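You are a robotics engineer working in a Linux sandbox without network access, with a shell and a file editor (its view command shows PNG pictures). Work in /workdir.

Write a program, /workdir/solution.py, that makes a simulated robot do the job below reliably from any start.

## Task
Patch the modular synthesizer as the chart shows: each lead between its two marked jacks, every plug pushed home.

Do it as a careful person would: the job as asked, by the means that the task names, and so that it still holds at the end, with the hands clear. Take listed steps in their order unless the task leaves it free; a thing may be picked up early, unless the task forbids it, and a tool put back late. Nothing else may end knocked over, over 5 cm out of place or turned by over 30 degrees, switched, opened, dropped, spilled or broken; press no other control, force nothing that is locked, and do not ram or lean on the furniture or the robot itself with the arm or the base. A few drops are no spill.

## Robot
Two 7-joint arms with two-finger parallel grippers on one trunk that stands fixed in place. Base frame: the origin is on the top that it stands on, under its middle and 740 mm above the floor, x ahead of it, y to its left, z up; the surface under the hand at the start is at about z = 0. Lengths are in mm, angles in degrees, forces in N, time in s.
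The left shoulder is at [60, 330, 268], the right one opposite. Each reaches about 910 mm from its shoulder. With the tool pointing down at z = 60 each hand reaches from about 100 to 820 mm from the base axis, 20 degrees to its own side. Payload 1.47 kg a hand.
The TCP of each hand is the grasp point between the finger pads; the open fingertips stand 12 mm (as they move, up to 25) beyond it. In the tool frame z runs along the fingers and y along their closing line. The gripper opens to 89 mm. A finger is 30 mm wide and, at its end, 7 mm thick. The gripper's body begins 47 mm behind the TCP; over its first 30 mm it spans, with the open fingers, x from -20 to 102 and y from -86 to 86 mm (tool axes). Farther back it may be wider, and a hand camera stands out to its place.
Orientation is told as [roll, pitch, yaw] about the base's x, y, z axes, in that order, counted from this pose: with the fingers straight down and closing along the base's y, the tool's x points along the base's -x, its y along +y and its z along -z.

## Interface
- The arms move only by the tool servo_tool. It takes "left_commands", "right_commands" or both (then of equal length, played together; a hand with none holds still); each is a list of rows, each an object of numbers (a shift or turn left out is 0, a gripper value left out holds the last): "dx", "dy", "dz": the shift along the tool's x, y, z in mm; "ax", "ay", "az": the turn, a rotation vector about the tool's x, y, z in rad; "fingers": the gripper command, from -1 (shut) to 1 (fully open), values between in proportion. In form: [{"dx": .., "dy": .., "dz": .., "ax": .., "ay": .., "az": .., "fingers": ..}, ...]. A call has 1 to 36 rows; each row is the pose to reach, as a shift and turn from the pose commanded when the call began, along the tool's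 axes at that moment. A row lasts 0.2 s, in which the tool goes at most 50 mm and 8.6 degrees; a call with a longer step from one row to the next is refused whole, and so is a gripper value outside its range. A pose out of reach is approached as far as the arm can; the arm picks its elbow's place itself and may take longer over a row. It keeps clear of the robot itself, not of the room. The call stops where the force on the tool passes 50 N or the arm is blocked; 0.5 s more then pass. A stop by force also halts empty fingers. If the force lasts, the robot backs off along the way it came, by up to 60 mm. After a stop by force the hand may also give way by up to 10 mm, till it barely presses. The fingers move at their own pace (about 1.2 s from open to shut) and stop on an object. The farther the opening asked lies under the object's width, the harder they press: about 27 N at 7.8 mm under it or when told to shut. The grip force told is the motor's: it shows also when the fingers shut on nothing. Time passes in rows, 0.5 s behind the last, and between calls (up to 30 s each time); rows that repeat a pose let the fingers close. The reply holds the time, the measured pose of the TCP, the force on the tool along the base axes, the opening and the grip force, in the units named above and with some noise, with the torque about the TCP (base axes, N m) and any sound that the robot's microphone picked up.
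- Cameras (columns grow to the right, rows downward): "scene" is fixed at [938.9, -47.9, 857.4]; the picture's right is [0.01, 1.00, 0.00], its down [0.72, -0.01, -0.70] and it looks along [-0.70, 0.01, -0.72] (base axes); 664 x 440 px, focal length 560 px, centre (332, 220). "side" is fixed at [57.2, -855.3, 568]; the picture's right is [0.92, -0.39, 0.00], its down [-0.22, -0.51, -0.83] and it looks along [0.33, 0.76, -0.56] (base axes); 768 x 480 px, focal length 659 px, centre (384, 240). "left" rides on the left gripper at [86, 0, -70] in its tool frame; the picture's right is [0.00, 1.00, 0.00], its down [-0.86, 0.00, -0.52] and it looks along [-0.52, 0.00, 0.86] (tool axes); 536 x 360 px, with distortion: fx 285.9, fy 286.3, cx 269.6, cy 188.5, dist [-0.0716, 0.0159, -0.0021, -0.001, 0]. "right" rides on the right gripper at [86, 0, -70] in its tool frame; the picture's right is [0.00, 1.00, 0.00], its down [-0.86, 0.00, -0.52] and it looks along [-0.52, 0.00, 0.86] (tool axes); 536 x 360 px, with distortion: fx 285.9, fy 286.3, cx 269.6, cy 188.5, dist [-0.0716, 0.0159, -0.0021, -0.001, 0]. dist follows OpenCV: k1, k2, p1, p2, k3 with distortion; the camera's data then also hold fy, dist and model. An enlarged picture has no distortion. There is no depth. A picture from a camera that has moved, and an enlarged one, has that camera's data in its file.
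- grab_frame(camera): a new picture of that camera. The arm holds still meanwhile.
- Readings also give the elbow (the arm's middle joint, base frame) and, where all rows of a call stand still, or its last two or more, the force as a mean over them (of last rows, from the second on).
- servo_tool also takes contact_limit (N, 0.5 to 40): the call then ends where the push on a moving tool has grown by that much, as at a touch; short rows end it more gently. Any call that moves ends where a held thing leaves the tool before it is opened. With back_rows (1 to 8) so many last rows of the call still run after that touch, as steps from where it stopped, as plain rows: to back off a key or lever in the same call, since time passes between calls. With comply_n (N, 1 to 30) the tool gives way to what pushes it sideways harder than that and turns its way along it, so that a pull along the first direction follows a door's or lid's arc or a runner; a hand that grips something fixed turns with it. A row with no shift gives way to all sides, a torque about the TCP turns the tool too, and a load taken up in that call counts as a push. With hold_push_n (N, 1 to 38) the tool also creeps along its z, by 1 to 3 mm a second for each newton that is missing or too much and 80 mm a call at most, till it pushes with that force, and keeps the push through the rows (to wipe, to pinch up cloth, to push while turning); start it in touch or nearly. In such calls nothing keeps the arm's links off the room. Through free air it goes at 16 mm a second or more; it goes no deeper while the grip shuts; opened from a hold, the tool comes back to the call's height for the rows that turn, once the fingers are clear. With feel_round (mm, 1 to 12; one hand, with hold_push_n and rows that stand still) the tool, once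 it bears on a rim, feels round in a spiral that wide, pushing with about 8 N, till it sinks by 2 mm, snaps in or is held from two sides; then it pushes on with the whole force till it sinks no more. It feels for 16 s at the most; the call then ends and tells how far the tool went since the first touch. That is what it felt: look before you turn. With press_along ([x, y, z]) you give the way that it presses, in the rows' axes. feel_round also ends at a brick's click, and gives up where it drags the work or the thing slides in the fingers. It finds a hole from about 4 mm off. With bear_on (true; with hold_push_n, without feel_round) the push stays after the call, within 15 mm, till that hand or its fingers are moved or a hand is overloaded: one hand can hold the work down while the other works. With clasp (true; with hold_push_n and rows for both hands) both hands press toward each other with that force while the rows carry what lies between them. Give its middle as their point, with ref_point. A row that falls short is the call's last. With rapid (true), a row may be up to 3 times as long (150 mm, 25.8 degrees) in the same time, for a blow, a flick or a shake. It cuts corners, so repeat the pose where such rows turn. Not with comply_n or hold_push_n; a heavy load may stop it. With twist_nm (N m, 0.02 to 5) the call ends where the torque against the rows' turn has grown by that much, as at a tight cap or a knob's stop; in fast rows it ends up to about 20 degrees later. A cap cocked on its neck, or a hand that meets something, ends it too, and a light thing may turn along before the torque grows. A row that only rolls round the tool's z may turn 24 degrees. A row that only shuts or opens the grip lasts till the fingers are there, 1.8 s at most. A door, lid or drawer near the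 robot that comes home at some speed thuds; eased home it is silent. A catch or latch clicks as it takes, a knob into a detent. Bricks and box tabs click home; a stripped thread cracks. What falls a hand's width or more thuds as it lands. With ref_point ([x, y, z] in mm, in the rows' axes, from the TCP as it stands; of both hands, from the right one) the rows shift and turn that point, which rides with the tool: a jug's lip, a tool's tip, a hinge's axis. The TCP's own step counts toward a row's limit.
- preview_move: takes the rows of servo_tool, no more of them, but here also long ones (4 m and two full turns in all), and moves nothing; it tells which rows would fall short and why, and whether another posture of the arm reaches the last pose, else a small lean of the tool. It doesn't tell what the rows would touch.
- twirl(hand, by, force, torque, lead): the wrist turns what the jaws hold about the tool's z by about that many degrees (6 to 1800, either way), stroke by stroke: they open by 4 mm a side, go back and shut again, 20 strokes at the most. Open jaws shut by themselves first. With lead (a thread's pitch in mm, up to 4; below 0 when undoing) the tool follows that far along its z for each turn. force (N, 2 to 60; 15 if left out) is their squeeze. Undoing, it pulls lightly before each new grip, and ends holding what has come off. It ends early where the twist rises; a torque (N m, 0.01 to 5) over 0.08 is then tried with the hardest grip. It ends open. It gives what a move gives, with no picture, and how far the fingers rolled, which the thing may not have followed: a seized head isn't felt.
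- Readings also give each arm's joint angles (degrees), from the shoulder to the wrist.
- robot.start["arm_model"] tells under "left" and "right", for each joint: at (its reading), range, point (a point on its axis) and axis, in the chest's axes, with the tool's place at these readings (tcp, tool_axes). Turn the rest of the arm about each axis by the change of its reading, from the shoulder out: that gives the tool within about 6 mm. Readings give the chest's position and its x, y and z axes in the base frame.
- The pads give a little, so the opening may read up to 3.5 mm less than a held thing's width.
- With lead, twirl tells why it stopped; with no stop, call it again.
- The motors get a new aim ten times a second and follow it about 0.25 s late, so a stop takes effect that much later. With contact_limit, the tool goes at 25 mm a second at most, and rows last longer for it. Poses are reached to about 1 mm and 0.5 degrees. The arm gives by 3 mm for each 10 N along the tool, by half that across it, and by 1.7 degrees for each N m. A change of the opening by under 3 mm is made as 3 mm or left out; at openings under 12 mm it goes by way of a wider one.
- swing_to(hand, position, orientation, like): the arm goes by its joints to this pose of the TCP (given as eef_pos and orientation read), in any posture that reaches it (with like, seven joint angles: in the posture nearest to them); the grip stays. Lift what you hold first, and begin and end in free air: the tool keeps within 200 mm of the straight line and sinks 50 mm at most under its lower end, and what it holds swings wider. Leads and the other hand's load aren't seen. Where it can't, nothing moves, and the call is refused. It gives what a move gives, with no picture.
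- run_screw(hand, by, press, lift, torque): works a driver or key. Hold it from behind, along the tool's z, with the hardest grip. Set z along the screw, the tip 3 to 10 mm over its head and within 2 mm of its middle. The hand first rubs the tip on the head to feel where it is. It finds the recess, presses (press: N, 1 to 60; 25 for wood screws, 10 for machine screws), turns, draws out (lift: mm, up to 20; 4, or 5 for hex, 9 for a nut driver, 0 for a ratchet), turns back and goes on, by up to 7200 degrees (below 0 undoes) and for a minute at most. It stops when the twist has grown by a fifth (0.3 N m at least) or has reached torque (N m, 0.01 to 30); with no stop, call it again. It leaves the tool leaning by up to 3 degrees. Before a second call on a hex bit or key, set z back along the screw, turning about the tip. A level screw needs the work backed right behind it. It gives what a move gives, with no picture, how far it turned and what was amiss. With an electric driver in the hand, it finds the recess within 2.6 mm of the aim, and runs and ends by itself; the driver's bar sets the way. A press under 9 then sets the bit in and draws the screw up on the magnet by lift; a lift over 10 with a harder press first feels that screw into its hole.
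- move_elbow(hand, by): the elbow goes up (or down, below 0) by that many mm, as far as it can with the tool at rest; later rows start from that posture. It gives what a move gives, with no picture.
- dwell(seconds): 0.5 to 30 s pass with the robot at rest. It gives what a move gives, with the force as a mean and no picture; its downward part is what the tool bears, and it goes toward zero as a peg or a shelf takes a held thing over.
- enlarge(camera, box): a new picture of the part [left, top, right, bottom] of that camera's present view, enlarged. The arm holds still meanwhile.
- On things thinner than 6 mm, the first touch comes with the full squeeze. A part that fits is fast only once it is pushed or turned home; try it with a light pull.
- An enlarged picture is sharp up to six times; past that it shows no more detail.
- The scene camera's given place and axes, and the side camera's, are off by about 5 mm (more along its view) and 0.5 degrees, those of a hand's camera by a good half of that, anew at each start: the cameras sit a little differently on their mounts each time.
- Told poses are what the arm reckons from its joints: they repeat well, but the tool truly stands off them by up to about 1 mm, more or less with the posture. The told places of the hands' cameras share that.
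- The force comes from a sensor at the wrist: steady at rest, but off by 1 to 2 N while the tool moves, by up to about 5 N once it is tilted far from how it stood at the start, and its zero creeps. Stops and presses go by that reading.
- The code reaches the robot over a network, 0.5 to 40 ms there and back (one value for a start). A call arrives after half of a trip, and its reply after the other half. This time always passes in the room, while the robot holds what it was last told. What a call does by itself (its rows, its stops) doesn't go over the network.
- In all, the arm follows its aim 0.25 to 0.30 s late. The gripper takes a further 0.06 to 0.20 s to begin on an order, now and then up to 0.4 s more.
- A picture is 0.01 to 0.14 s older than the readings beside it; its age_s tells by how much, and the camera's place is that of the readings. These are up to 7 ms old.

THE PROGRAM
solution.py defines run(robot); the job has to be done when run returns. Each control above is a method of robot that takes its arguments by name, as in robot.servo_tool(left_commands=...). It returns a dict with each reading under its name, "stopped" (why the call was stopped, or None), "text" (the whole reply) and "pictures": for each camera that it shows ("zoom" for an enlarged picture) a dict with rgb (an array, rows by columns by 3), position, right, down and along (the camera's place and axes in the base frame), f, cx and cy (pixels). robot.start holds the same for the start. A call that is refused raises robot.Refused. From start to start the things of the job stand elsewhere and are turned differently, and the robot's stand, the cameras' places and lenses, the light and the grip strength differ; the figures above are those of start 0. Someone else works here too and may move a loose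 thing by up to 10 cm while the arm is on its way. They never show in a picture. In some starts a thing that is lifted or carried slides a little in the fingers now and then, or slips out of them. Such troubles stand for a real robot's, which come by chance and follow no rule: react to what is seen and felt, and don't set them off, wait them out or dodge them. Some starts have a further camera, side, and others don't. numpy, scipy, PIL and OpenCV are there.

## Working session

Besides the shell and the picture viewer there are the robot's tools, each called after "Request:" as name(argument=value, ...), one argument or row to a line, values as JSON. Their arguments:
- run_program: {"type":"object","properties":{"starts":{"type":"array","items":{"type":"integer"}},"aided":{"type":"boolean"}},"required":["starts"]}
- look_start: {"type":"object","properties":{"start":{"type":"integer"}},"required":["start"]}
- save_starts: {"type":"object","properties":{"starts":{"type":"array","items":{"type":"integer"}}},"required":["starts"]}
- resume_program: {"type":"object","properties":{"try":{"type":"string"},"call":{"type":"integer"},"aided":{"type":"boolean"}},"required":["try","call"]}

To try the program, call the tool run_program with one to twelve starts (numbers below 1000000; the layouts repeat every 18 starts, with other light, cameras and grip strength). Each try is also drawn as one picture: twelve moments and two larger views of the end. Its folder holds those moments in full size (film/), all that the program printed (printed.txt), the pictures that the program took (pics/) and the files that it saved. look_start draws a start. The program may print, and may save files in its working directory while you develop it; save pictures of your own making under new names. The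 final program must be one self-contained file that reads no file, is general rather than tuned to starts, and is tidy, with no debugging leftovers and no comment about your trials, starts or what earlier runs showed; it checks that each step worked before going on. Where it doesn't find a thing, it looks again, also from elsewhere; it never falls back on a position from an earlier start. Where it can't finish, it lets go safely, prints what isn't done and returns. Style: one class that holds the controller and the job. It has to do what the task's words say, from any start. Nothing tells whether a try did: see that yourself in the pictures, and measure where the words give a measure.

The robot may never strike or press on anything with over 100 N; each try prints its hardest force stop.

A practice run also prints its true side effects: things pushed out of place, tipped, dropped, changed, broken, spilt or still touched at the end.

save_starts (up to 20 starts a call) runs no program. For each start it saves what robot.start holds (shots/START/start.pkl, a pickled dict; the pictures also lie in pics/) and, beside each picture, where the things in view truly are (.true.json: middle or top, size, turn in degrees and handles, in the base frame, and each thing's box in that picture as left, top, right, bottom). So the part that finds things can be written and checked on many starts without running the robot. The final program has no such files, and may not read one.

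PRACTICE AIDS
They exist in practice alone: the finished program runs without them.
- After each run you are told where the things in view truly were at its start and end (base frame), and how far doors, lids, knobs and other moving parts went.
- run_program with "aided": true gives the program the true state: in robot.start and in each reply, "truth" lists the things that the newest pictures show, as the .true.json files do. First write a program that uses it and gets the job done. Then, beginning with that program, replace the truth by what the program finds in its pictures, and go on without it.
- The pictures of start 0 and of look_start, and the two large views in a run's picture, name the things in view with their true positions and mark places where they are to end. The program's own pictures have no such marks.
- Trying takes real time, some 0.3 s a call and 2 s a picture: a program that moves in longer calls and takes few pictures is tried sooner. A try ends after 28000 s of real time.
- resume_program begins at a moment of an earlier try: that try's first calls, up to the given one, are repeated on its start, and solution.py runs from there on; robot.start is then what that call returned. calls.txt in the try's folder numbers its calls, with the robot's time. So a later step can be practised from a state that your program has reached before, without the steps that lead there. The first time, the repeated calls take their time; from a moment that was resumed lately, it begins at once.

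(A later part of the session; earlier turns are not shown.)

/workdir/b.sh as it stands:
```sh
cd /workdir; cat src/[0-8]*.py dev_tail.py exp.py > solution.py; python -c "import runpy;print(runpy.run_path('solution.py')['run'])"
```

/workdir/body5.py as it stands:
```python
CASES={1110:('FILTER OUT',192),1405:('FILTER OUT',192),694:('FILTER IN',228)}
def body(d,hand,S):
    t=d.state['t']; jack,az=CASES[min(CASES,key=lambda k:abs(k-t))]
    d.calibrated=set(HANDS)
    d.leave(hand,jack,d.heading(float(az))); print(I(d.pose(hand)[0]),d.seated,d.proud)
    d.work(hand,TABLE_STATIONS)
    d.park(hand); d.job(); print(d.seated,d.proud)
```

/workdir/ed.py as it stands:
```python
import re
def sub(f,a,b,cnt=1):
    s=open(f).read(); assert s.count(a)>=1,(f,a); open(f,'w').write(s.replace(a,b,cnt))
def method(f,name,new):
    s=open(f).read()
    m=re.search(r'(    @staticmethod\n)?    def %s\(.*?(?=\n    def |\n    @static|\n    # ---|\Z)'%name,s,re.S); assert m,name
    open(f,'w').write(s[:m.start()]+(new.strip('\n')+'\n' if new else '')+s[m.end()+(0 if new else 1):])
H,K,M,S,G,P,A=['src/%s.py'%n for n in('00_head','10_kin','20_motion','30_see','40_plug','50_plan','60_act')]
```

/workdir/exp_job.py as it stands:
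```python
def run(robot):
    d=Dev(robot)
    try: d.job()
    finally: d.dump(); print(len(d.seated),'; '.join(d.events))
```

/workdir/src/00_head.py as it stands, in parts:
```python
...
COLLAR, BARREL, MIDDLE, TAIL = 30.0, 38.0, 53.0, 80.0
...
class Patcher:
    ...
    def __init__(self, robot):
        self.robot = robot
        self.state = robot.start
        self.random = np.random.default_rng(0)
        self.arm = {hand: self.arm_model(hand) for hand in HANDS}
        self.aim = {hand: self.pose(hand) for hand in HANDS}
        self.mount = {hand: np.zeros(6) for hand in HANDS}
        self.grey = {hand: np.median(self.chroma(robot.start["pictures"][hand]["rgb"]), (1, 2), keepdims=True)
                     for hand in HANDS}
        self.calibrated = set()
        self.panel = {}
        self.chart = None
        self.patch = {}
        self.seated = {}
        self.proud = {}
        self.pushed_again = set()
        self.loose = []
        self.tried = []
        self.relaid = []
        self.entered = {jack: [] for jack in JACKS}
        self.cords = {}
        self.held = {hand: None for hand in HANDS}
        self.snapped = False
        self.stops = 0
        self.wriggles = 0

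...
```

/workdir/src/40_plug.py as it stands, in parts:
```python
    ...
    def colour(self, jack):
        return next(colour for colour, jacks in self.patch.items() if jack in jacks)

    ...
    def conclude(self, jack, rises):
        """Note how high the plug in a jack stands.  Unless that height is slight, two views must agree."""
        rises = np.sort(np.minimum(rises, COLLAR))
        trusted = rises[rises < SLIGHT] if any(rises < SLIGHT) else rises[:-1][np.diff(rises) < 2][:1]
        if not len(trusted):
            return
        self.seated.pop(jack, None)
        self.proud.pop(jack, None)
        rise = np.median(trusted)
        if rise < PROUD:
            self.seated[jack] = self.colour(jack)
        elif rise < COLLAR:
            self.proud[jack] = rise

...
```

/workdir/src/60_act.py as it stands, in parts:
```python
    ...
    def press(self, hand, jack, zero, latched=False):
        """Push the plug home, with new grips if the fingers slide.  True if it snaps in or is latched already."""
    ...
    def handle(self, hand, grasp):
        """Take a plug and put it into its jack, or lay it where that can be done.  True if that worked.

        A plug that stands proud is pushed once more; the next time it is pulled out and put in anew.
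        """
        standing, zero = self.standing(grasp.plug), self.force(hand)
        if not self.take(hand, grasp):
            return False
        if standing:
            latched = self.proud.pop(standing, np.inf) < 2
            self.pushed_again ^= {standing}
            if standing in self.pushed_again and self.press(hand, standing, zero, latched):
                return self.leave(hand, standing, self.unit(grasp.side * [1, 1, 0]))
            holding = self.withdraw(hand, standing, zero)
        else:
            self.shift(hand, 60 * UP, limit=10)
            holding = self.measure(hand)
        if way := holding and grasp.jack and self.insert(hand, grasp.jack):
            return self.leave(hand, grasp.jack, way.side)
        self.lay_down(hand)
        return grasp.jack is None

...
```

Request:
resume_program(
  try="029_start2030",
  call=921,
)

```text
start 2030: the program ran to its end; ended at 1579 s after 104 calls; force stops 0; side effects: none; picture: runs/035_start2030/film.png
truly, at the start (base frame, mm): red patch lead middle [224.0, 217.0, 4.0]; red patch plug middle [82.0, 213.0, 8.0], turned -79.0 degrees; red patch plug middle [92.0, 166.0, 8.0], turned -79.0 degrees; blue patch lead middle [354.0, 289.0, 4.0]; blue patch plug middle [213.0, 282.0, 8.0], turned -77.0 degrees; blue patch plug middle [224.0, 235.0, 8.0], turned -76.0 degrees; yellow patch lead middle [287.0, -433.0, 4.0]; yellow patch plug middle [148.0, -422.0, 8.0], turned -85.0 degrees; yellow patch plug middle [148.0, -461.0, 8.0], turned -88.0 degrees; green patch lead middle [354.0, -337.0, 4.0]; green patch plug middle [211.0, -303.0, 8.0], turned -97.0 degrees; green patch plug middle [221.0, -342.0, 8.0], turned -101.0 degrees; modular pitch knob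 middle [362.0, 64.0, 62.0], turned to 135.0 degrees (shut 0.0, open 270.0); modular rate knob middle [362.0, 128.0, 62.0], turned to 135.0 degrees (shut 0.0, open 270.0); modular volume knob middle [362.0, -188.0, 62.0], turned to 135.0 degrees (shut 0.0, open 270.0); modular tone knob middle [362.0, -20.0, 62.0], turned to 135.0 degrees (shut 0.0, open 270.0)
truly, at the end (base frame, mm): red patch lead middle [244.0, 71.0, 180.0]; red patch plug middle [288.0, 64.0, 60.0], turned 64.0 degrees; red patch plug middle [243.0, 6.0, 60.0], turned 80.0 degrees; blue patch lead middle [241.0, 37.0, 104.0]; blue patch plug middle [288.0, 128.0, 60.0], turned -56.0 degrees; blue patch plug middle [288.0, -20.0, 60.0], turned -142.0 degrees; yellow patch lead middle [191.0, -110.0, 171.0]; yellow patch plug middle [243.0, -46.0, 62.0], turned -120.0 degrees; yellow patch plug middle [243.0, -162.0, 60.0], turned -151.0 degrees; green patch lead middle [251.0, -93.0, 100.0]; green patch plug middle [288.0, -104.0, 60.0], turned -21.0 degrees; green patch plug middle [288.0, -188.0, 60.0], turned -160.0 degrees; modular volume knob middle [362.0, -188.0, 62.0], turned to 135.0 degrees (shut 0.0, open 270.0)
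truly, parts that move: modular pitch knob turns from 0 (shut) to 270 (open) degrees: 135 at the start, 135 to 135 on the way, 135 at the end; modular rate knob turns from 0 (shut) to 270 (open) degrees: 135 at the start, 135 to 135 on the way, 135 at the end; modular volume knob turns from 0 (shut) to 270 (open) degrees: 135 at the start, 135 to 135 on the way, 135 at the end; modular tone knob turns from 0 (shut) to 270 (open) degrees: 135 at the start, 135 to 135 on the way, 135 at the end; modular decay knob turns from 0 (shut) to 270 (open) degrees: 135 at the start, 135 to 135 on the way, 135 at the end
(146 -68 329) {'LFO SINE': 'blue', 'FILTER CUTOFF': 'blue', 'OSC RAMP': 'red', 'FILTER IN': 'red', 'AMP LEVEL': 'green', 'ENV OUT': 'green', 'AMP IN': 'yellow'} {'FILTER OUT': np.float64(3.5000000000000124)}
{'LFO SINE': 'blue', 'FILTER CUTOFF': 'blue', 'OSC RAMP': 'red', 'FILTER IN': 'red', 'AMP LEVEL': 'green', 'ENV OUT': 'green', 'AMP IN': 'yellow', 'FILTER OUT': 'yellow'} {}
seat failed ['FILTER OUT 3.5', 'FILTER OUT nan']@8
```

```bash
cd /workdir && cp final_028.py solution.py; cut -c1-260 runs/035_start2030/trace.txt | head -60
```

```text
[c7 1421s p2] SEAT False ['FILTER OUT 3.5', 'FILTER OUT nan']
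[c8 1421s p2] !! seat failed ['FILTER OUT 3.5', 'FILTER OUT nan']
[c22 1435s p8] SURVEY right y(243 -45 27) az180 el-90 s1.00
[c23 1435s p8] PLAN y(243 -45 27) az180 el-90 s1.00 -> FILTER OUT slant 45 behind 0 side [-0.9  0.5  0. ] J(86 9 8 135 -40 70 -30) cost -33.5 nos 0 1s
[c41 1470s p8] SLIDE 33.0  snap 26.9/0 26.9/8 27.1/19 28.3/20 ['heard: snap'] 30.0/23
[c42 1471s p8] BOTTOM 30.0/23 30.0/27
[c50 1487s p10] SEAT True ['FILTER OUT nan', 'FILTER OUT nan']
[c75 1526s p15] CHECK left ['OSC RAMP -0.1', 'FILTER IN nan', 'LFO SINE 0.3', 'FILTER CUTOFF 0.1', 'FILTER IN -0.3']
[c99 1566s p22] CHECK right ['FILTER OUT nan', 'AMP IN -0.3', 'ENV OUT 0.1', 'AMP LEVEL 0.1', 'FILTER OUT 0.7']
```

```bash
cd /workdir && cat > e12.py <<'E'
from ed import *
sub(H,'self.pushed_again = set()','self.worth_a_push = set()')
sub(G,'''            self.seated[jack] = self.colour(jack)
        elif rise < COLLAR''','''            self.seated[jack] = self.colour(jack)
            self.worth_a_push.add(jack)
        elif rise < COLLAR''')
sub(A,'''        A plug that stands proud is pushed once more; the next time it is pulled out and put in anew.
''','''        A plug that stands proud is by turns pushed again and pulled out to be put in anew.  The push comes first
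        only if it was seen home before, since otherwise a cord is likely to lie under it.
''')
sub(A,'''            self.pushed_again ^= {standing}
            if standing in self.pushed_again and self.press(hand, standing, zero, latched):
''','''            push = standing in self.worth_a_push
            self.worth_a_push ^= {standing}
            if push and self.press(hand, standing, zero, latched):
''')
E
python e12.py && python mkres.py body5.py 029_start2030:176:1405.0 && sh b.sh
```

```text
<function run at 0x7fa63cd12840>
```

Request:
resume_program(
  try="029_start2030",
  call=921,
)

```text
start 2030: the program ran to its end; ended at 1642 s after 131 calls; force stops 0; side effects: none; picture: runs/036_start2030/film.png
truly, at the start (base frame, mm): red patch lead middle [224.0, 217.0, 4.0]; red patch plug middle [82.0, 213.0, 8.0], turned -79.0 degrees; red patch plug middle [92.0, 166.0, 8.0], turned -79.0 degrees; blue patch lead middle [354.0, 289.0, 4.0]; blue patch plug middle [213.0, 282.0, 8.0], turned -77.0 degrees; blue patch plug middle [224.0, 235.0, 8.0], turned -76.0 degrees; yellow patch lead middle [287.0, -433.0, 4.0]; yellow patch plug middle [148.0, -422.0, 8.0], turned -85.0 degrees; yellow patch plug middle [148.0, -461.0, 8.0], turned -88.0 degrees; green patch lead middle [354.0, -337.0, 4.0]; green patch plug middle [211.0, -303.0, 8.0], turned -97.0 degrees; green patch plug middle [221.0, -342.0, 8.0], turned -101.0 degrees; modular pitch knob middle [362.0, 64.0, 62.0], turned to 135.0 degrees (shut 0.0, open 270.0); modular rate knob middle [362.0, 128.0, 62.0], turned to 135.0 degrees (shut 0.0, open 270.0); modular volume knob middle [362.0, -188.0, 62.0], turned to 135.0 degrees (shut 0.0, open 270.0);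 modular tone knob middle [362.0, -20.0, 62.0], turned to 135.0 degrees (shut 0.0, open 270.0)
truly, at the end (base frame, mm): red patch lead middle [199.0, 52.0, 120.0]; red patch plug middle [288.0, 64.0, 60.0], turned 64.0 degrees; red patch plug middle [243.0, 6.0, 60.0], turned 81.0 degrees; blue patch lead middle [240.0, 43.0, 107.0]; blue patch plug middle [288.0, 128.0, 60.0], turned -56.0 degrees; blue patch plug middle [288.0, -20.0, 60.0], turned -142.0 degrees; yellow patch lead middle [198.0, -131.0, 170.0]; yellow patch plug middle [243.0, -46.0, 60.0], turned -43.0 degrees; yellow patch plug middle [243.0, -162.0, 60.0], turned -151.0 degrees; green patch lead middle [249.0, -115.0, 124.0]; green patch plug middle [288.0, -104.0, 60.0], turned -21.0 degrees; green patch plug middle [288.0, -188.0, 60.0], turned -160.0 degrees; modular volume knob middle [362.0, -188.0, 62.0], turned to 135.0 degrees (shut 0.0, open 270.0)
truly, parts that move: modular pitch knob turns from 0 (shut) to 270 (open) degrees: 135 at the start, 135 to 135 on the way, 135 at the end; modular rate knob turns from 0 (shut) to 270 (open) degrees: 135 at the start, 135 to 135 on the way, 135 at the end; modular volume knob turns from 0 (shut) to 270 (open) degrees: 135 at the start, 135 to 135 on the way, 135 at the end; modular tone knob turns from 0 (shut) to 270 (open) degrees: 135 at the start, 135 to 135 on the way, 135 at the end; modular decay knob turns from 0 (shut) to 270 (open) degrees: 135 at the start, 135 to 135 on the way, 135 at the end
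(147 -68 328) {'LFO SINE': 'blue', 'FILTER CUTOFF': 'blue', 'OSC RAMP': 'red', 'FILTER IN': 'red', 'AMP LEVEL': 'green', 'ENV OUT': 'green', 'AMP IN': 'yellow'} {'FILTER OUT': np.float64(3.5000000000000107)}
{'LFO SINE': 'blue', 'FILTER CUTOFF': 'blue', 'OSC RAMP': 'red', 'FILTER IN': 'red', 'AMP LEVEL': 'green', 'ENV OUT': 'green', 'AMP IN': 'yellow', 'FILTER OUT': 'yellow'} {}
seat failed ['FILTER OUT 3.5', 'FILTER OUT nan']@8
```

```bash
cd /workdir && cp final_028.py solution.py; cut -c1-260 runs/036_start2030/trace.txt | head -60
```

```text
[c7 1421s p2] SEAT False ['FILTER OUT 3.5', 'FILTER OUT nan']
[c8 1421s p2] !! seat failed ['FILTER OUT 3.5', 'FILTER OUT nan']
[c22 1435s p8] SURVEY right y(243 -45 27) az180 el-90 s1.00
[c23 1435s p8] PLAN y(243 -45 27) az180 el-90 s1.00 -> FILTER OUT slant 45 behind 0 side [-0.9  0.5  0. ] J(86 9 8 135 -40 70 -30) cost -33.2 nos 0 2s
[c45 1473s p8] SLIDE 0   26.6/0 25.6/-7 21.9/-10 16.4/-3 13.2/-4 8.3/-0 5.3/-0 2.3/-0 -1.5/-0
[c48 1479s p9]  measure True [32.7 -0.8 63.1] slant 45.7 s0.80 w 15.7 F (-1 -1 -0)
[c62 1509s p10]  measure True [32.8  0.  62.4] slant 46.2 s0.77 w 15.7 F (-1 -1 -1)
[c62 1509s p10] CARRY 228 (85 -32 -1 168 -81 26 -74) snag 0
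[c65 1518s p11]  measure True [32.4  0.4 63.1] slant 45.7 s0.80 w 15.7 F (-2 -0 -0)
[c67 1523s p11] ENTER FILTER OUT True tries 1 side 228 (-93 84 22 -20) cost 8.3
[c75 1529s p11] SLIDE 33.0  snap 8.3/1 12.3/3 15.7/4 17.9/6 19.7/9 22.3/10 25.4/11 29.0/10 ['heard: snap'] 30.6/16
[c78 1532s p11] BOTTOM 30.6/16 30.7/19 30.7/23 30.7/25
[c87 1549s p13] SEAT True ['FILTER OUT nan', 'FILTER OUT nan']
[c109 1602s p18] CHECK left ['OSC RAMP -0.1', 'FILTER IN nan', 'LFO SINE 0.3', 'FILTER CUTOFF 0.1', 'FILTER IN -0.1']
[c126 1628s p24] CHECK right ['FILTER OUT nan', 'AMP IN -0.3', 'ENV OUT -0.3', 'AMP LEVEL -0.5', 'FILTER OUT -0.7']
```

```bash
cd /workdir && cp -r src src_v7 && cp exp_job.py exp.py && sh b.sh
```

```text
<function run at 0x7f21c06a2840>
```

Request:
run_program(
  starts=[3006,3007,3008,3009,3011,3012,3013,3014,3015,3017,3020,3022],
)

```text
start 3006: the program ran to its end; ended at 923 s after 654 calls; force stops 0; side effects: none; picture: runs/037_start3006/film.png
truly, at the start (base frame, mm): red patch lead middle [240.0, 235.0, 4.0]; red patch plug middle [104.0, 198.0, 8.0], turned -65.0 degrees; red patch plug middle [124.0, 154.0, 8.0], turned -65.0 degrees; blue patch lead middle [389.0, 327.0, 4.0]; blue patch plug middle [266.0, 396.0, 8.0], turned -110.0 degrees; blue patch plug middle [250.0, 351.0, 8.0], turned -110.0 degrees; yellow patch lead middle [447.0, -439.0, 4.0]; yellow patch plug middle [320.0, -377.0, 8.0], turned -106.0 degrees; yellow patch plug middle [307.0, -423.0, 8.0], turned -106.0 degrees; green patch lead middle [305.0, -319.0, 4.0]; green patch plug middle [170.0, -276.0, 8.0], turned -98.0 degrees; green patch plug middle [163.0, -324.0, 8.0], turned -98.0 degrees; modular pitch knob middle [362.0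, 64.0, 62.0], turned to 135.0 degrees (shut 0.0, open 270.0); modular rate knob middle [362.0, 128.0, 62.0], turned to 135.0 degrees (shut 0.0, open 270.0); modular volume knob middle [362.0, -188.0, 62.0], turned to 135.0 degrees (shut 0.0, open 270.0); modular tone knob middle [362.0, -20.0, 62.0], turned to 135.0 degrees (shut 0.0, open 270.0)
truly, at the end (base frame, mm): red patch lead middle [247.0, 60.0, 187.0]; red patch plug middle [288.0, 64.0, 60.0], turned 64.0 degrees; red patch plug middle [243.0, 6.0, 60.0], turned 89.0 degrees; blue patch lead middle [241.0, 53.0, 145.0]; blue patch plug middle [288.0, -20.0, 60.0], turned -87.0 degrees; blue patch plug middle [288.0, 128.0, 60.0], turned -5.0 degrees; yellow patch lead middle [304.0, -122.0, 153.0]; yellow patch plug middle [243.0, -162.0, 60.0], turned -159.0 degrees; yellow patch plug middle [243.0, -46.0, 60.0], turned -48.0 degrees; green patch lead middle [336.0, -141.0, 178.0]; green patch plug middle [288.0, -104.0, 60.0], turned -1.0 degrees; green patch plug middle [288.0, -188.0, 60.0], turned -170.0 degrees; modular volume knob middle [362.0, -188.0, 62.0], turned to 135.0 degrees (shut 0.0, open 270.0)
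truly, parts that move: modular pitch knob turns from 0 (shut) to 270 (open) degrees: 135 at the start, 135 to 135 on the way, 135 at the end; modular rate knob turns from 0 (shut) to 270 (open) degrees: 135 at the start, 135 to 135 on the way, 135 at the end; modular volume knob turns from 0 (shut) to 270 (open) degrees: 135 at the start, 135 to 135 on the way, 135 at the end; modular tone knob turns from 0 (shut) to 270 (open) degrees: 135 at the start, 135 to 135 on the way, 135 at the end; modular decay knob turns from 0 (shut) to 270 (open) degrees: 135 at the start, 135 to 135 on the way, 135 at the end
8 e3; lay green -43@397

start 3007: the program ran to its end; ended at 919 s after 664 calls; force stops 0; side effects: none; picture: runs/037_start3007/film.png
truly, at the start (base frame, mm): red patch lead middle [298.0, 259.0, 4.0]; red patch plug middle [161.0, 283.0, 8.0], turned -94.0 degrees; red patch plug middle [157.0, 235.0, 8.0], turned -94.0 degrees; blue patch lead middle [514.0, 434.0, 4.0]; blue patch plug middle [375.0, 409.0, 8.0], turned -70.0 degrees; blue patch plug middle [391.0, 364.0, 8.0], turned -70.0 degrees; yellow patch lead middle [304.0, -383.0, 4.0]; yellow patch plug middle [179.0, -317.0, 8.0], turned -108.0 degrees; yellow patch plug middle [164.0, -363.0, 8.0], turned -108.0 degrees; green patch lead middle [276.0, -226.0, 4.0]; green patch plug middle [137.0, -197.0, 8.0], turned -75.0 degrees; green patch plug middle [149.0, -243.0, 8.0], turned -75.0 degrees; modular rate knob middle [412.0, 178.0, 62.0], turned to 135.0 degrees (shut 0.0, open 270.0); modular pitch knob middle [412.0, 114.0, 62.0], turned to 135.0 degrees (shut 0.0, open 270.0); modular tone knob middle [412.0, 30.0, 62.0], turned to 135.0 degrees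 (shut 0.0, open 270.0); modular volume knob middle [412.0, -138.0, 62.0], turned to 135.0 degrees (shut 0.0, open 270.0)
truly, at the end (base frame, mm): red patch lead middle [310.0, 122.0, 183.0]; red patch plug middle [293.0, 56.0, 60.0], turned -103.0 degrees; red patch plug middle [338.0, 114.0, 60.0], turned -68.0 degrees; blue patch lead middle [338.0, 89.0, 99.0]; blue patch plug middle [338.0, 30.0, 60.0], turned -110.0 degrees; blue patch plug middle [338.0, 178.0, 60.0], turned -11.0 degrees; yellow patch lead middle [335.0, -80.0, 172.0]; yellow patch plug middle [293.0, -112.0, 60.0], turned -147.0 degrees; yellow patch plug middle [293.0, 4.0, 60.0], turned -69.0 degrees; green patch lead middle [367.0, -103.0, 181.0]; green patch plug middle [338.0, -138.0, 60.0], turned -123.0 degrees; green patch plug middle [338.0, -54.0, 60.0], turned -64.0 degrees; modular rate knob middle [412.0, 178.0, 62.0], turned to 135.0 degrees (shut 0.0, open 270.0)
truly, parts that move: modular rate knob turns from 0 (shut) to 270 (open) degrees: 135 at the start, 135 to 135 on the way, 135 at the end; modular pitch knob turns from 0 (shut) to 270 (open) degrees: 135 at the start, 135 to 135 on the way, 135 at the end; modular tone knob turns from 0 (shut) to 270 (open) degrees: 135 at the start, 135 to 135 on the way, 135 at the end; modular volume knob turns from 0 (shut) to 270 (open) degrees: 135 at the start, 135 to 135 on the way, 135 at the end; modular decay knob turns from 0 (shut) to 270 (open) degrees: 135 at the start, 135 to 135 on the way, 135 at the end
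8 e5; e3; blocked FILTER CUTOFF 32@169; e5; e5

start 3008: the program ran to its end; ended at 1274 s after 829 calls; force stops 0; side effects: none; picture: runs/037_start3008/film.png
truly, at the start (base frame, mm): red patch lead middle [472.0, 256.0, 4.0]; red patch plug middle [332.0, 272.0, 8.0], turned -87.0 degrees; red patch plug middle [335.0, 224.0, 8.0], turned -87.0 degrees; blue patch lead middle [327.0, 300.0, 4.0]; blue patch plug middle [196.0, 317.0, 8.0], turned -101.0 degrees; blue patch plug middle [187.0, 269.0, 8.0], turned -101.0 degrees; yellow patch lead middle [307.0, -380.0, 4.0]; yellow patch plug middle [164.0, -385.0, 8.0], turned -73.0 degrees; yellow patch plug middle [178.0, -431.0, 8.0], turned -73.0 degrees; green patch lead middle [492.0, -333.0, 4.0]; green patch plug middle [357.0, -291.0, 8.0], turned -97.0 degrees; green patch plug middle [350.0, -338.0, 8.0], turned -97.0 degrees; modular rate knob middle [412.0, 128.0, 62.0], turned to 135.0 degrees (shut 0.0, open 270.0); modular pitch knob middle [412.0, 64.0, 62.0], turned to 135.0 degrees (shut 0.0, open 270.0); modular tone knob middle [412.0, -20.0, 62.0], turned to 135.0 degrees (shut 0.0, open 270.0); modular volume knob middle [412.0, -188.0, 62.0], turned to 135.0 degrees (shut 0.0, open 270.0)
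truly, at the end (base frame, mm): red patch lead middle [321.0, -3.0, 102.0]; red patch plug middle [338.0, 64.0, 60.0], turned -69.0 degrees; red patch plug middle [293.0, 6.0, 60.0], turned 132.0 degrees; blue patch lead middle [346.0, 14.0, 133.0]; blue patch plug middle [338.0, -20.0, 60.0], turned -116.0 degrees; blue patch plug middle [338.0, 128.0, 60.0], turned -58.0 degrees; yellow patch lead middle [247.0, -120.0, 173.0]; yellow patch plug middle [293.0, -46.0, 60.0], turned -171.0 degrees; yellow patch plug middle [293.0, -162.0, 60.0], turned -142.0 degrees; green patch lead middle [358.0, -146.0, 197.0]; green patch plug middle [338.0, -104.0, 60.0], turned -58.0 degrees; green patch plug middle [338.0, -188.0, 60.0], turned -125.0 degrees; modular volume knob middle [412.0, -188.0, 62.0], turned to 135.0 degrees (shut 0.0, open 270.0)
truly, parts that move: modular rate knob turns from 0 (shut) to 270 (open) degrees: 135 at the start, 135 to 135 on the way, 135 at the end; modular pitch knob turns from 0 (shut) to 270 (open) degrees: 135 at the start, 135 to 135 on the way, 135 at the end; modular tone knob turns from 0 (shut) to 270 (open) degrees: 135 at the start, 135 to 135 on the way, 135 at the end; modular volume knob turns from 0 (shut) to 270 (open) degrees: 135 at the start, 135 to 135 on the way, 135 at the end; modular decay knob turns from 0 (shut) to 270 (open) degrees: 135 at the start, 135 to 135 on the way, 135 at the end
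8 wriggle@312; lay green -43@417; lay yellow -33@595; lay yellow 0@634; lay yellow -41@680; approach failed y(354 -398 8) az320 el0 s0.97@714

start 3009: the program ran to its end; ended at 923 s after 642 calls; force stops 0; side effects: none; picture: runs/037_start3009/film.png
truly, at the start (base frame, mm): red patch lead middle [468.0, 236.0, 4.0]; red patch plug middle [328.0, 218.0, 8.0], turned -73.0 degrees; red patch plug middle [342.0, 172.0, 8.0], turned -73.0 degrees; blue patch lead middle [382.0, 246.0, 10.0]; blue patch plug middle [264.0, 321.0, 8.0], turned -113.0 degrees; blue patch plug middle [245.0, 276.0, 8.0], turned -113.0 degrees; yellow patch lead middle [409.0, -491.0, 4.0]; yellow patch plug middle [278.0, -439.0, 8.0], turned -101.0 degrees; yellow patch plug middle [268.0, -487.0, 8.0], turned -101.0 degrees; green patch lead middle [335.0, -380.0, 4.0]; green patch plug middle [198.0, -347.0, 8.0], turned -94.0 degrees; green patch plug middle [195.0, -395.0, 8.0], turned -94.0 degrees; modular pitch knob middle [412.0, 14.0, 62.0], turned to 135.0 degrees (shut 0.0, open 270.0); modular rate knob middle [412.0, 78.0, 62.0], turned to 135.0 degrees (shut 0.0, open 270.0); modular tone knob middle [412.0, -70.0, 62.0], turned to 135.0 degrees (shut 0.0, open 270.0); leaflet middle [241.0, -1010.0, 133.0], turned 90.0 degrees
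truly, at the end (base frame, mm): red patch lead middle [347.0, -39.0, 177.0]; red patch plug middle [338.0, 14.0, 60.0], turned -55.0 degrees; red patch plug middle [293.0, -44.0, 60.0], turned 71.0 degrees; blue patch lead middle [365.0, 11.0, 129.0]; blue patch plug middle [338.0, 78.0, 60.0], turned -5.0 degrees; blue patch plug middle [338.0, -70.0, 60.0], turned 144.0 degrees; yellow patch lead middle [258.0, -166.0, 171.0]; yellow patch plug middle [293.0, -96.0, 60.0], turned 58.0 degrees; yellow patch plug middle [293.0, -212.0, 60.0], turned -152.0 degrees; green patch lead middle [388.0, -189.0, 101.0]; green patch plug middle [338.0, -154.0, 60.0], turned 115.0 degrees; green patch plug middle [338.0, -238.0, 60.0], turned 41.0 degrees; modular volume knob middle [412.0, -238.0, 62.0], turned to 135.0 degrees (shut 0.0, open 270.0)
truly, parts that move: modular pitch knob turns from 0 (shut) to 270 (open) degrees: 135 at the start, 135 to 135 on the way, 135 at the end; modular rate knob turns from 0 (shut) to 270 (open) degrees: 135 at the start, 135 to 135 on the way, 135 at the end; modular tone knob turns from 0 (shut) to 270 (open) degrees: 135 at the start, 135 to 135 on the way, 135 at the end; modular volume knob turns from 0 (shut) to 270 (open) degrees: 135 at the start, 135 to 135 on the way, 135 at the end; modular decay knob turns from 0 (shut) to 270 (open) degrees: 135 at the start, 135 to 135 on the way, 135 at the end
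8 lay red -43@264

start 3011: the program ran to its end; ended at 946 s after 669 calls; force stops 0; side effects: none; picture: runs/037_start3011/film.png
truly, at the start (base frame, mm): red patch lead middle [290.0, 257.0, 4.0]; red patch plug middle [192.0, 245.0, 8.0], turned -113.0 degrees; red patch plug middle [173.0, 201.0, 8.0], turned -113.0 degrees; blue patch lead middle [372.0, 374.0, 4.0]; blue patch plug middle [238.0, 418.0, 8.0], turned -98.0 degrees; blue patch plug middle [231.0, 371.0, 8.0], turned -98.0 degrees; yellow patch lead middle [422.0, -291.0, 4.0]; yellow patch plug middle [294.0, -351.0, 8.0], turned -55.0 degrees; yellow patch plug middle [321.0, -390.0, 8.0], turned -55.0 degrees; green patch lead middle [318.0, -335.0, 11.0]; green patch plug middle [200.0, -258.0, 8.0], turned -112.0 degrees; green patch plug middle [182.0, -302.0, 8.0], turned -112.0 degrees; modular rate knob middle [412.0, 178.0, 62.0], turned to 135.0 degrees (shut 0.0, open 270.0); modular volume knob middle [412.0, -138.0, 62.0], turned to 135.0 degrees (shut 0.0, open 270.0); modular decay knob middle [412.0, -54.0, 62.0], turned to 135.0 degrees (shut 0.0, open 270.0); modular pitch knob middle [412.0, 114.0, 62.0], turned to 135.0 degrees (shut 0.0, open 270.0)
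truly, at the end (base frame, mm): red patch lead middle [308.0, 11.0, 137.0]; red patch plug middle [293.0, 56.0, 60.0], turned 97.0 degrees; red patch plug middle [338.0, 114.0, 60.0], turned 112.0 degrees; blue patch lead middle [304.0, 97.0, 122.0]; blue patch plug middle [338.0, 178.0, 60.0], turned 101.0 degrees; blue patch plug middle [338.0, 30.0, 60.0], turned -156.0 degrees; yellow patch lead middle [255.0, -66.0, 180.0]; yellow patch plug middle [293.0, 4.0, 60.0], turned -161.0 degrees; yellow patch plug middle [293.0, -112.0, 60.0], turned -128.0 degrees; green patch lead middle [394.0, -71.0, 109.0]; green patch plug middle [338.0, -138.0, 60.0], turned 154.0 degrees; green patch plug middle [338.0, -54.0, 60.0], turned 135.0 degrees; modular rate knob middle [412.0, 178.0, 62.0], turned to 135.0 degrees (shut 0.0, open 270.0)
truly, parts that move: modular rate knob turns from 0 (shut) to 270 (open) degrees: 135 at the start, 135 to 135 on the way, 135 at the end; modular volume knob turns from 0 (shut) to 270 (open) degrees: 135 at the start, 135 to 135 on the way, 135 at the end; modular decay knob turns from 0 (shut) to 270 (open) degrees: 135 at the start, 135 to 135 on the way, 135 at the end; modular pitch knob turns from 0 (shut) to 270 (open) degrees: 135 at the start, 135 to 135 on the way, 135 at the end; modular tone knob turns from 0 (shut) to 270 (open) degrees: 135 at the start, 135 to 135 on the way, 135 at the end
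8 blocked OSC RAMP 32@210; lay yellow -33@565

start 3012: the program ran to its end; ended at 1058 s after 715 calls; force stops 0; side effects: none; picture: runs/037_start3012/film.png
truly, at the start (base frame, mm): red patch lead middle [282.0, 280.0, 4.0]; red patch plug middle [142.0, 262.0, 8.0], turned -73.0 degrees; red patch plug middle [156.0, 216.0, 8.0], turned -73.0 degrees; blue patch lead middle [455.0, 428.0, 4.0]; blue patch plug middle [324.0, 375.0, 8.0], turned -58.0 degrees; blue patch plug middle [350.0, 334.0, 8.0], turned -58.0 degrees; yellow patch lead middle [445.0, -360.0, 4.0]; yellow patch plug middle [312.0, -408.0, 8.0], turned -60.0 degrees; yellow patch plug middle [336.0, -449.0, 8.0], turned -60.0 degrees; green patch lead middle [195.0, -133.0, 25.0]; green patch plug middle [121.0, -219.0, 8.0], turned -57.0 degrees; green patch plug middle [147.0, -259.0, 8.0], turned -57.0 degrees; modular rate knob middle [362.0, 128.0, 62.0], turned to 135.0 degrees (shut 0.0, open 270.0); modular pitch knob middle [362.0, 64.0, 62.0], turned to 135.0 degrees (shut 0.0, open 270.0); modular tone knob middle [362.0, -20.0, 62.0], turned to 135.0 degrees (shut 0.0, open 270.0); patch chart middle [567.0, -33.0, 133.0], turned -92.0 degrees
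truly, at the end (base frame, mm): red patch lead middle [293.0, 75.0, 172.0]; red patch plug middle [288.0, 64.0, 60.0], turned -20.0 degrees; red patch plug middle [243.0, 6.0, 60.0], turned 116.0 degrees; blue patch lead middle [248.0, 58.0, 95.0]; blue patch plug middle [288.0, -20.0, 60.0], turned 69.0 degrees; blue patch plug middle [288.0, 128.0, 60.0], turned -9.0 degrees; yellow patch lead middle [272.0, -157.0, 138.0]; yellow patch plug middle [243.0, -46.0, 60.0], turned 149.0 degrees; yellow patch plug middle [243.0, -162.0, 60.0], turned -137.0 degrees; green patch lead middle [343.0, -158.0, 151.0]; green patch plug middle [288.0, -188.0, 60.0], turned -125.0 degrees; green patch plug middle [288.0, -104.0, 60.0], turned -52.0 degrees; modular volume knob middle [362.0, -188.0, 62.0], turned to 135.0 degrees (shut 0.0, open 270.0)
truly, parts that move: modular rate knob turns from 0 (shut) to 270 (open) degrees: 135 at the start, 135 to 135 on the way, 135 at the end; modular pitch knob turns from 0 (shut) to 270 (open) degrees: 135 at the start, 135 to 135 on the way, 135 at the end; modular tone knob turns from 0 (shut) to 270 (open) degrees: 135 at the start, 135 to 135 on the way, 135 at the end; modular volume knob turns from 0 (shut) to 270 (open) degrees: 135 at the start, 135 to 135 on the way, 135 at the end; modular decay knob turns from 0 (shut) to 270 (open) degrees: 135 at the start, 135 to 135 on the way, 135 at the end
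8 take failed r(227 197 1) az174 el-12 s1.00 beh 123.0 w 12.4@254; lay red 123.0@289; blocked AMP IN 32@577

start 3013: the program ran to its end; ended at 1317 s after 874 calls; force stops 0; side effects: none; picture: runs/037_start3013/film.png
truly, at the start (base frame, mm): red patch lead middle [353.0, 279.0, 4.0]; red patch plug middle [213.0, 257.0, 8.0], turned -71.0 degrees; red patch plug middle [229.0, 212.0, 8.0], turned -71.0 degrees; blue patch lead middle [413.0, 410.0, 4.0]; blue patch plug middle [283.0, 354.0, 8.0], turned -57.0 degrees; blue patch plug middle [310.0, 314.0, 8.0], turned -57.0 degrees; yellow patch lead middle [314.0, -332.0, 7.0]; yellow patch plug middle [173.0, -331.0, 8.0], turned -76.0 degrees; yellow patch plug middle [185.0, -378.0, 8.0], turned -76.0 degrees; green patch lead middle [446.0, -367.0, 4.0]; green patch plug middle [317.0, -308.0, 8.0], turned -105.0 degrees; green patch plug middle [305.0, -354.0, 8.0], turned -105.0 degrees; modular rate knob middle [412.0, 128.0, 62.0], turned to 135.0 degrees (shut 0.0, open 270.0); modular volume knob middle [412.0, -188.0, 62.0], turned to 135.0 degrees (shut 0.0, open 270.0); modular pitch knob middle [412.0, 64.0, 62.0], turned to 135.0 degrees (shut 0.0, open 270.0); modular decay knob middle [412.0, -104.0, 62.0], turned to 135.0 degrees (shut 0.0, open 270.0)
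truly, at the end (base frame, mm): red patch lead middle [322.0, 61.0, 97.0]; red patch plug middle [338.0, 64.0, 60.0], turned -68.0 degrees; red patch plug middle [293.0, 6.0, 60.0], turned -71.0 degrees; blue patch lead middle [383.0, 40.0, 97.0]; blue patch plug middle [338.0, -20.0, 60.0], turned 58.0 degrees; blue patch plug middle [338.0, 128.0, 60.0], turned -10.0 degrees; yellow patch lead middle [306.0, -135.0, 107.0]; yellow patch plug middle [293.0, -46.0, 60.0], turned 7.0 degrees; yellow patch plug middle [293.0, -162.0, 60.0], turned 83.0 degrees; green patch lead middle [350.0, -97.0, 97.0]; green patch plug middle [338.0, -188.0, 60.0], turned -160.0 degrees; green patch plug middle [338.0, -104.0, 60.0], turned 122.0 degrees; modular volume knob middle [412.0, -188.0, 62.0], turned to 135.0 degrees (shut 0.0, open 270.0)
truly, parts that move: modular rate knob turns from 0 (shut) to 270 (open) degrees: 135 at the start, 135 to 135 on the way, 135 at the end; modular volume knob turns from 0 (shut) to 270 (open) degrees: 135 at the start, 135 to 135 on the way, 135 at the end; modular pitch knob turns from 0 (shut) to 270 (open) degrees: 135 at the start, 135 to 135 on the way, 135 at the end; modular decay knob turns from 0 (shut) to 270 (open) degrees: 135 at the start, 135 to 135 on the way, 135 at the end; modular tone knob turns from 0 (shut) to 270 (open) degrees: 135 at the start, 135 to 135 on the way, 135 at the end
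8 lay red 0@247; take failed r(457 141 8) az280 el-1 s1.00 beh 0 w None@292; take failed r(458 141 8) az281 el0 s1.00 beh 0 w None@320; take failed r(458 141 9) az280 el-0 s1.00 beh 0 w None@350; take failed r(457 141 8) az279 el0 s0.88 beh 59.0 w 0.0@385; lay red 43.0@736; e2

start 3014: the program ran to its end; ended at 850 s after 605 calls; force stops 0; side effects: none; picture: runs/037_start3014/film.png
truly, at the start (base frame, mm): red patch lead middle [416.0, 378.0, 4.0]; red patch plug middle [276.0, 363.0, 8.0], turned -74.0 degrees; red patch plug middle [289.0, 317.0, 8.0], turned -74.0 degrees; blue patch lead middle [476.0, 516.0, 4.0]; blue patch plug middle [340.0, 480.0, 8.0], turned -66.0 degrees; blue patch plug middle [360.0, 436.0, 8.0], turned -66.0 degrees; yellow patch lead middle [307.0, -276.0, 4.0]; yellow patch plug middle [172.0, -234.0, 8.0], turned -97.0 degrees; yellow patch plug middle [166.0, -282.0, 8.0], turned -97.0 degrees; green patch lead middle [466.0, -293.0, 4.0]; green patch plug middle [342.0, -224.0, 8.0], turned -109.0 degrees; green patch plug middle [326.0, -269.0, 8.0], turned -109.0 degrees; modular volume knob middle [412.0, -88.0, 62.0], turned to 135.0 degrees (shut 0.0, open 270.0); modular decay knob middle [412.0, -4.0, 62.0], turned to 135.0 degrees (shut 0.0, open 270.0); modular rate knob middle [412.0, 228.0, 62.0], turned to 135.0 degrees (shut 0.0, open 270.0); patch chart middle [596.0, 29.0, 133.0], turned -90.0 degrees
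truly, at the end (base frame, mm): red patch lead middle [304.0, 170.0, 95.0]; red patch plug middle [338.0, 164.0, 60.0], turned 68.0 degrees; red patch plug middle [293.0, 106.0, 60.0], turned 108.0 degrees; blue patch lead middle [287.0, 184.0, 132.0]; blue patch plug middle [338.0, 80.0, 60.0], turned -52.0 degrees; blue patch plug middle [338.0, 228.0, 60.0], turned -8.0 degrees; yellow patch lead middle [341.0, -6.0, 166.0]; yellow patch plug middle [293.0, -62.0, 60.0], turned -135.0 degrees; yellow patch plug middle [293.0, 54.0, 60.0], turned -70.0 degrees; green patch lead middle [385.0, -10.0, 95.0]; green patch plug middle [338.0, -4.0, 60.0], turned -56.0 degrees; green patch plug middle [338.0, -88.0, 60.0], turned -161.0 degrees; modular rate knob middle [412.0, 228.0, 62.0], turned to 135.0 degrees (shut 0.0, open 270.0); drum hoop middle [560.0, -575.0, 15.0], turned 90.0 degrees; modular pitch knob middle [412.0, 164.0, 62.0], turned to 135.0 degrees (shut 0.0, open 270.0)
truly, parts that move: modular volume knob turns from 0 (shut) to 270 (open) degrees: 135 at the start, 135 to 135 on the way, 135 at the end; modular decay knob turns from 0 (shut) to 270 (open) degrees: 135 at the start, 135 to 135 on the way, 135 at the end; modular rate knob turns from 0 (shut) to 270 (open) degrees: 135 at the start, 135 to 135 on the way, 135 at the end; modular tone knob turns from 0 (shut) to 270 (open) degrees: 135 at the start, 135 to 135 on the way, 135 at the end; modular pitch knob turns from 0 (shut) to 270 (open) degrees: 135 at the start, 135 to 135 on the way, 135 at the end
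8 e3

start 3015: the program ran to its end; ended at 1088 s after 749 calls; force stops 0; side effects: none; picture: runs/037_start3015/film.png
truly, at the start (base frame, mm): red patch lead middle [253.0, 160.0, 77.0]; red patch plug middle [178.0, 201.0, 8.0], turned -96.0 degrees; red patch plug middle [173.0, 153.0, 8.0], turned -96.0 degrees; blue patch lead middle [454.0, 342.0, 4.0]; blue patch plug middle [337.0, 421.0, 8.0], turned -114.0 degrees; blue patch plug middle [318.0, 377.0, 8.0], turned -114.0 degrees; yellow patch lead middle [308.0, -326.0, 3.0]; yellow patch plug middle [167.0, -348.0, 8.0], turned -52.0 degrees; yellow patch plug middle [196.0, -386.0, 8.0], turned -52.0 degrees; green patch lead middle [425.0, -255.0, 4.0]; green patch plug middle [283.0, -257.0, 8.0], turned -79.0 degrees; green patch plug middle [292.0, -304.0, 8.0], turned -79.0 degrees; modular volume knob middle [412.0, -138.0, 62.0], turned to 135.0 degrees (shut 0.0, open 270.0); modular decay knob middle [412.0, -54.0, 62.0], turned to 135.0 degrees (shut 0.0, open 270.0); modular pitch knob middle [412.0, 114.0, 62.0], turned to 135.0 degrees (shut 0.0, open 270.0); modular rate knob middle [412.0, 178.0, 62.0], turned to 135.0 degrees (shut 0.0, open 270.0)
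truly, at the end (base frame, mm): red patch lead middle [305.0, 73.0, 92.0]; red patch plug middle [338.0, 114.0, 60.0], turned -59.0 degrees; red patch plug middle [293.0, 56.0, 60.0], turned 35.0 degrees; blue patch lead middle [296.0, 98.0, 97.0]; blue patch plug middle [338.0, 178.0, 60.0], turned 9.0 degrees; blue patch plug middle [338.0, 30.0, 60.0], turned 173.0 degrees; yellow patch lead middle [264.0, -68.0, 128.0]; yellow patch plug middle [293.0, 4.0, 60.0], turned -138.0 degrees; yellow patch plug middle [293.0, -112.0, 60.0], turned -132.0 degrees; green patch lead middle [391.0, -62.0, 93.0]; green patch plug middle [338.0, -54.0, 60.0], turned -56.0 degrees; green patch plug middle [338.0, -138.0, 60.0], turned -149.0 degrees; modular rate knob middle [412.0, 178.0, 62.0], turned to 135.0 degrees (shut 0.0, open 270.0)
truly, parts that move: modular volume knob turns from 0 (shut) to 270 (open) degrees: 135 at the start, 135 to 135 on the way, 135 at the end; modular decay knob turns from 0 (shut) to 270 (open) degrees: 135 at the start, 135 to 135 on the way, 135 at the end; modular pitch knob turns from 0 (shut) to 270 (open) degrees: 135 at the start, 135 to 135 on the way, 135 at the end; modular rate knob turns from 0 (shut) to 270 (open) degrees: 135 at the start, 135 to 135 on the way, 135 at the end; modular tone knob turns from 0 (shut) to 270 (open) degrees: 135 at the start, 135 to 135 on the way, 135 at the end
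8 take failed r(138 158 8) az174 el0 s1.00 beh 0 w None@175; e5; blocked FILTER IN 32@317; blocked FILTER IN 32@353

start 3017: the program ran to its end; ended at 1038 s after 718 calls; force stops 0; side effects: none; picture: runs/037_start3017/film.png
truly, at the start (base frame, mm): red patch lead middle [245.0, 133.0, 28.0]; red patch plug middle [187.0, 249.0, 8.0], turned -117.0 degrees; red patch plug middle [171.0, 205.0, 8.0], turned -110.0 degrees; blue patch lead middle [356.0, 342.0, 4.0]; blue patch plug middle [231.0, 407.0, 8.0], turned -108.0 degrees; blue patch plug middle [216.0, 362.0, 8.0], turned -108.0 degrees; yellow patch lead middle [397.0, -329.0, 4.0]; yellow patch plug middle [256.0, -332.0, 8.0], turned -79.0 degrees; yellow patch plug middle [265.0, -379.0, 8.0], turned -79.0 degrees; green patch lead middle [240.0, -152.0, 4.0]; green patch plug middle [154.0, -98.0, 8.0], turned -57.0 degrees; green patch plug middle [180.0, -138.0, 8.0], turned -57.0 degrees; modular volume knob middle [412.0, -88.0, 62.0], turned to 135.0 degrees (shut 0.0, open 270.0); modular decay knob middle [412.0, -4.0, 62.0], turned to 135.0 degrees (shut 0.0, open 270.0); modular rate knob middle [412.0, 228.0, 62.0], turned to 135.0 degrees (shut 0.0, open 270.0); modular pitch knob middle [412.0, 164.0, 62.0], turned to 135.0 degrees (shut 0.0, open 270.0)
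truly, at the end (base frame, mm): red patch lead middle [356.0, 165.0, 138.0]; red patch plug middle [293.0, 106.0, 60.0], turned 4.0 degrees; red patch plug middle [338.0, 164.0, 60.0], turned 107.0 degrees; blue patch lead middle [343.0, 183.0, 96.0]; blue patch plug middle [338.0, 228.0, 60.0], turned 160.0 degrees; blue patch plug middle [338.0, 80.0, 60.0], turned 92.0 degrees; yellow patch lead middle [342.0, -31.0, 167.0]; yellow patch plug middle [293.0, 54.0, 60.0], turned 155.0 degrees; yellow patch plug middle [293.0, -62.0, 60.0], turned -91.0 degrees; green patch lead middle [283.0, -64.0, 92.0]; green patch plug middle [338.0, -88.0, 60.0], turned -124.0 degrees; green patch plug middle [338.0, -4.0, 60.0], turned -142.0 degrees; modular rate knob middle [412.0, 228.0, 62.0], turned to 135.0 degrees (shut 0.0, open 270.0); drum hoop middle [560.0, -575.0, 15.0], turned 90.0 degrees; modular pitch knob middle [412.0, 164.0, 62.0], turned to 135.0 degrees (shut 0.0, open 270.0)
truly, parts that move: modular volume knob turns from 0 (shut) to 270 (open) degrees: 135 at the start, 135 to 135 on the way, 135 at the end; modular decay knob turns from 0 (shut) to 270 (open) degrees: 135 at the start, 135 to 135 on the way, 135 at the end; modular rate knob turns from 0 (shut) to 270 (open) degrees: 135 at the start, 135 to 135 on the way, 135 at the end; modular pitch knob turns from 0 (shut) to 270 (open) degrees: 135 at the start, 135 to 135 on the way, 135 at the end; modular tone knob turns from 0 (shut) to 270 (open) degrees: 135 at the start, 135 to 135 on the way, 135 at the end
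8 blocked LFO SINE 32@76; blocked LFO SINE 32@105

start 3020: the program ran to its end; ended at 1168 s after 786 calls; force stops 0; side effects: none; picture: runs/037_start3020/film.png
truly, at the start (base frame, mm): red patch lead middle [224.0, 217.0, 4.0]; red patch plug middle [82.0, 213.0, 8.0], turned -79.0 degrees; red patch plug middle [92.0, 166.0, 8.0], turned -79.0 degrees; blue patch lead middle [354.0, 289.0, 4.0]; blue patch plug middle [213.0, 282.0, 8.0], turned -77.0 degrees; blue patch plug middle [224.0, 235.0, 8.0], turned -76.0 degrees; yellow patch lead middle [287.0, -433.0, 4.0]; yellow patch plug middle [148.0, -422.0, 8.0], turned -85.0 degrees; yellow patch plug middle [148.0, -461.0, 8.0], turned -88.0 degrees; green patch lead middle [354.0, -337.0, 4.0]; green patch plug middle [211.0, -303.0, 8.0], turned -97.0 degrees; green patch plug middle [221.0, -342.0, 8.0], turned -101.0 degrees; modular rate knob middle [362.0, 128.0, 62.0], turned to 135.0 degrees (shut 0.0, open 270.0); modular pitch knob middle [362.0, 64.0, 62.0], turned to 135.0 degrees (shut 0.0, open 270.0); patch chart middle [534.0, -55.0, 133.0], turned -91.0 degrees; modular tone knob middle [362.0, -20.0, 62.0], turned to 135.0 degrees (shut 0.0, open 270.0)
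truly, at the end (base frame, mm): red patch lead middle [318.0, -4.0, 137.0]; red patch plug middle [288.0, 64.0, 60.0], turned -67.0 degrees; red patch plug middle [243.0, 6.0, 60.0], turned 21.0 degrees; blue patch lead middle [298.0, 21.0, 98.0]; blue patch plug middle [288.0, 128.0, 60.0], turned -58.0 degrees; blue patch plug middle [288.0, -20.0, 60.0], turned -150.0 degrees; yellow patch lead middle [224.0, -120.0, 191.0]; yellow patch plug middle [243.0, -46.0, 60.0], turned -125.0 degrees; yellow patch plug middle [243.0, -162.0, 60.0], turned -126.0 degrees; green patch lead middle [237.0, -138.0, 98.0]; green patch plug middle [288.0, -104.0, 60.0], turned 131.0 degrees; green patch plug middle [288.0, -188.0, 60.0], turned -147.0 degrees; modular volume knob middle [362.0, -188.0, 62.0], turned to 135.0 degrees (shut 0.0, open 270.0)
truly, parts that move: modular rate knob turns from 0 (shut) to 270 (open) degrees: 135 at the start, 135 to 135 on the way, 135 at the end; modular pitch knob turns from 0 (shut) to 270 (open) degrees: 135 at the start, 135 to 135 on the way, 135 at the end; modular tone knob turns from 0 (shut) to 270 (open) degrees: 135 at the start, 135 to 135 on the way, 135 at the end; modular volume knob turns from 0 (shut) to 270 (open) degrees: 135 at the start, 135 to 135 on the way, 135 at the end; modular decay knob turns from 0 (shut) to 270 (open) degrees: 135 at the start, 135 to 135 on the way, 135 at the end
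8 lay red -43@259; lay green -43@443; lay yellow -33@625; lay yellow 0@673; unseen@679

start 3022: the program ran to its end; ended at 961 s after 668 calls; force stops 0; side effects: none; picture: runs/037_start3022/film.png
truly, at the start (base frame, mm): red patch lead middle [385.0, 401.0, 4.0]; red patch plug middle [245.0, 421.0, 8.0], turned -88.0 degrees; red patch plug middle [246.0, 373.0, 8.0], turned -88.0 degrees; blue patch lead middle [415.0, 522.0, 4.0]; blue patch plug middle [278.0, 559.0, 8.0], turned -95.0 degrees; blue patch plug middle [274.0, 511.0, 8.0], turned -95.0 degrees; yellow patch lead middle [394.0, -361.0, 4.0]; yellow patch plug middle [275.0, -286.0, 8.0], turned -112.0 degrees; yellow patch plug middle [257.0, -330.0, 8.0], turned -112.0 degrees; green patch lead middle [395.0, -143.0, 4.0]; green patch plug middle [253.0, -148.0, 8.0], turned -74.0 degrees; green patch plug middle [266.0, -194.0, 8.0], turned -74.0 degrees; modular volume knob middle [412.0, -38.0, 62.0], turned to 135.0 degrees (shut 0.0, open 270.0); modular decay knob middle [412.0, 46.0, 62.0], turned to 135.0 degrees (shut 0.0, open 270.0); modular tone knob middle [412.0, 130.0, 62.0], turned to 135.0 degrees (shut 0.0, open 270.0); modular rate knob middle [412.0, 278.0, 62.0], turned to 135.0 degrees (shut 0.0, open 270.0)
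truly, at the end (base frame, mm): red patch lead middle [326.0, 210.0, 95.0]; red patch plug middle [338.0, 214.0, 60.0], turned 115.0 degrees; red patch plug middle [293.0, 156.0, 60.0], turned 176.0 degrees; blue patch lead middle [332.0, 230.0, 103.0]; blue patch plug middle [338.0, 278.0, 60.0], turned 54.0 degrees; blue patch plug middle [338.0, 130.0, 60.0], turned 174.0 degrees; yellow patch lead middle [353.0, 30.0, 157.0]; yellow patch plug middle [293.0, -12.0, 60.0], turned -136.0 degrees; yellow patch plug middle [293.0, 104.0, 60.0], turned -60.0 degrees; green patch lead middle [396.0, 8.0, 170.0]; green patch plug middle [338.0, 46.0, 60.0], turned -13.0 degrees; green patch plug middle [338.0, -38.0, 60.0], turned -149.0 degrees; modular rate knob middle [412.0, 278.0, 62.0], turned to 135.0 degrees (shut 0.0, open 270.0); modular pitch knob middle [412.0, 214.0, 62.0], turned to 135.0 degrees (shut 0.0, open 270.0); drum hoop middle [560.0, -525.0, 15.0], turned 90.0 degrees
truly, parts that move: modular volume knob turns from 0 (shut) to 270 (open) degrees: 135 at the start, 135 to 135 on the way, 135 at the end; modular decay knob turns from 0 (shut) to 270 (open) degrees: 135 at the start, 135 to 135 on the way, 135 at the end; modular tone knob turns from 0 (shut) to 270 (open) degrees: 135 at the start, 135 to 135 on the way, 135 at the end; modular rate knob turns from 0 (shut) to 270 (open) degrees: 135 at the start, 135 to 135 on the way, 135 at the end; modular pitch knob turns from 0 (shut) to 270 (open) degrees: 135 at the start, 135 to 135 on the way, 135 at the end
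8 lay green -43@399
```

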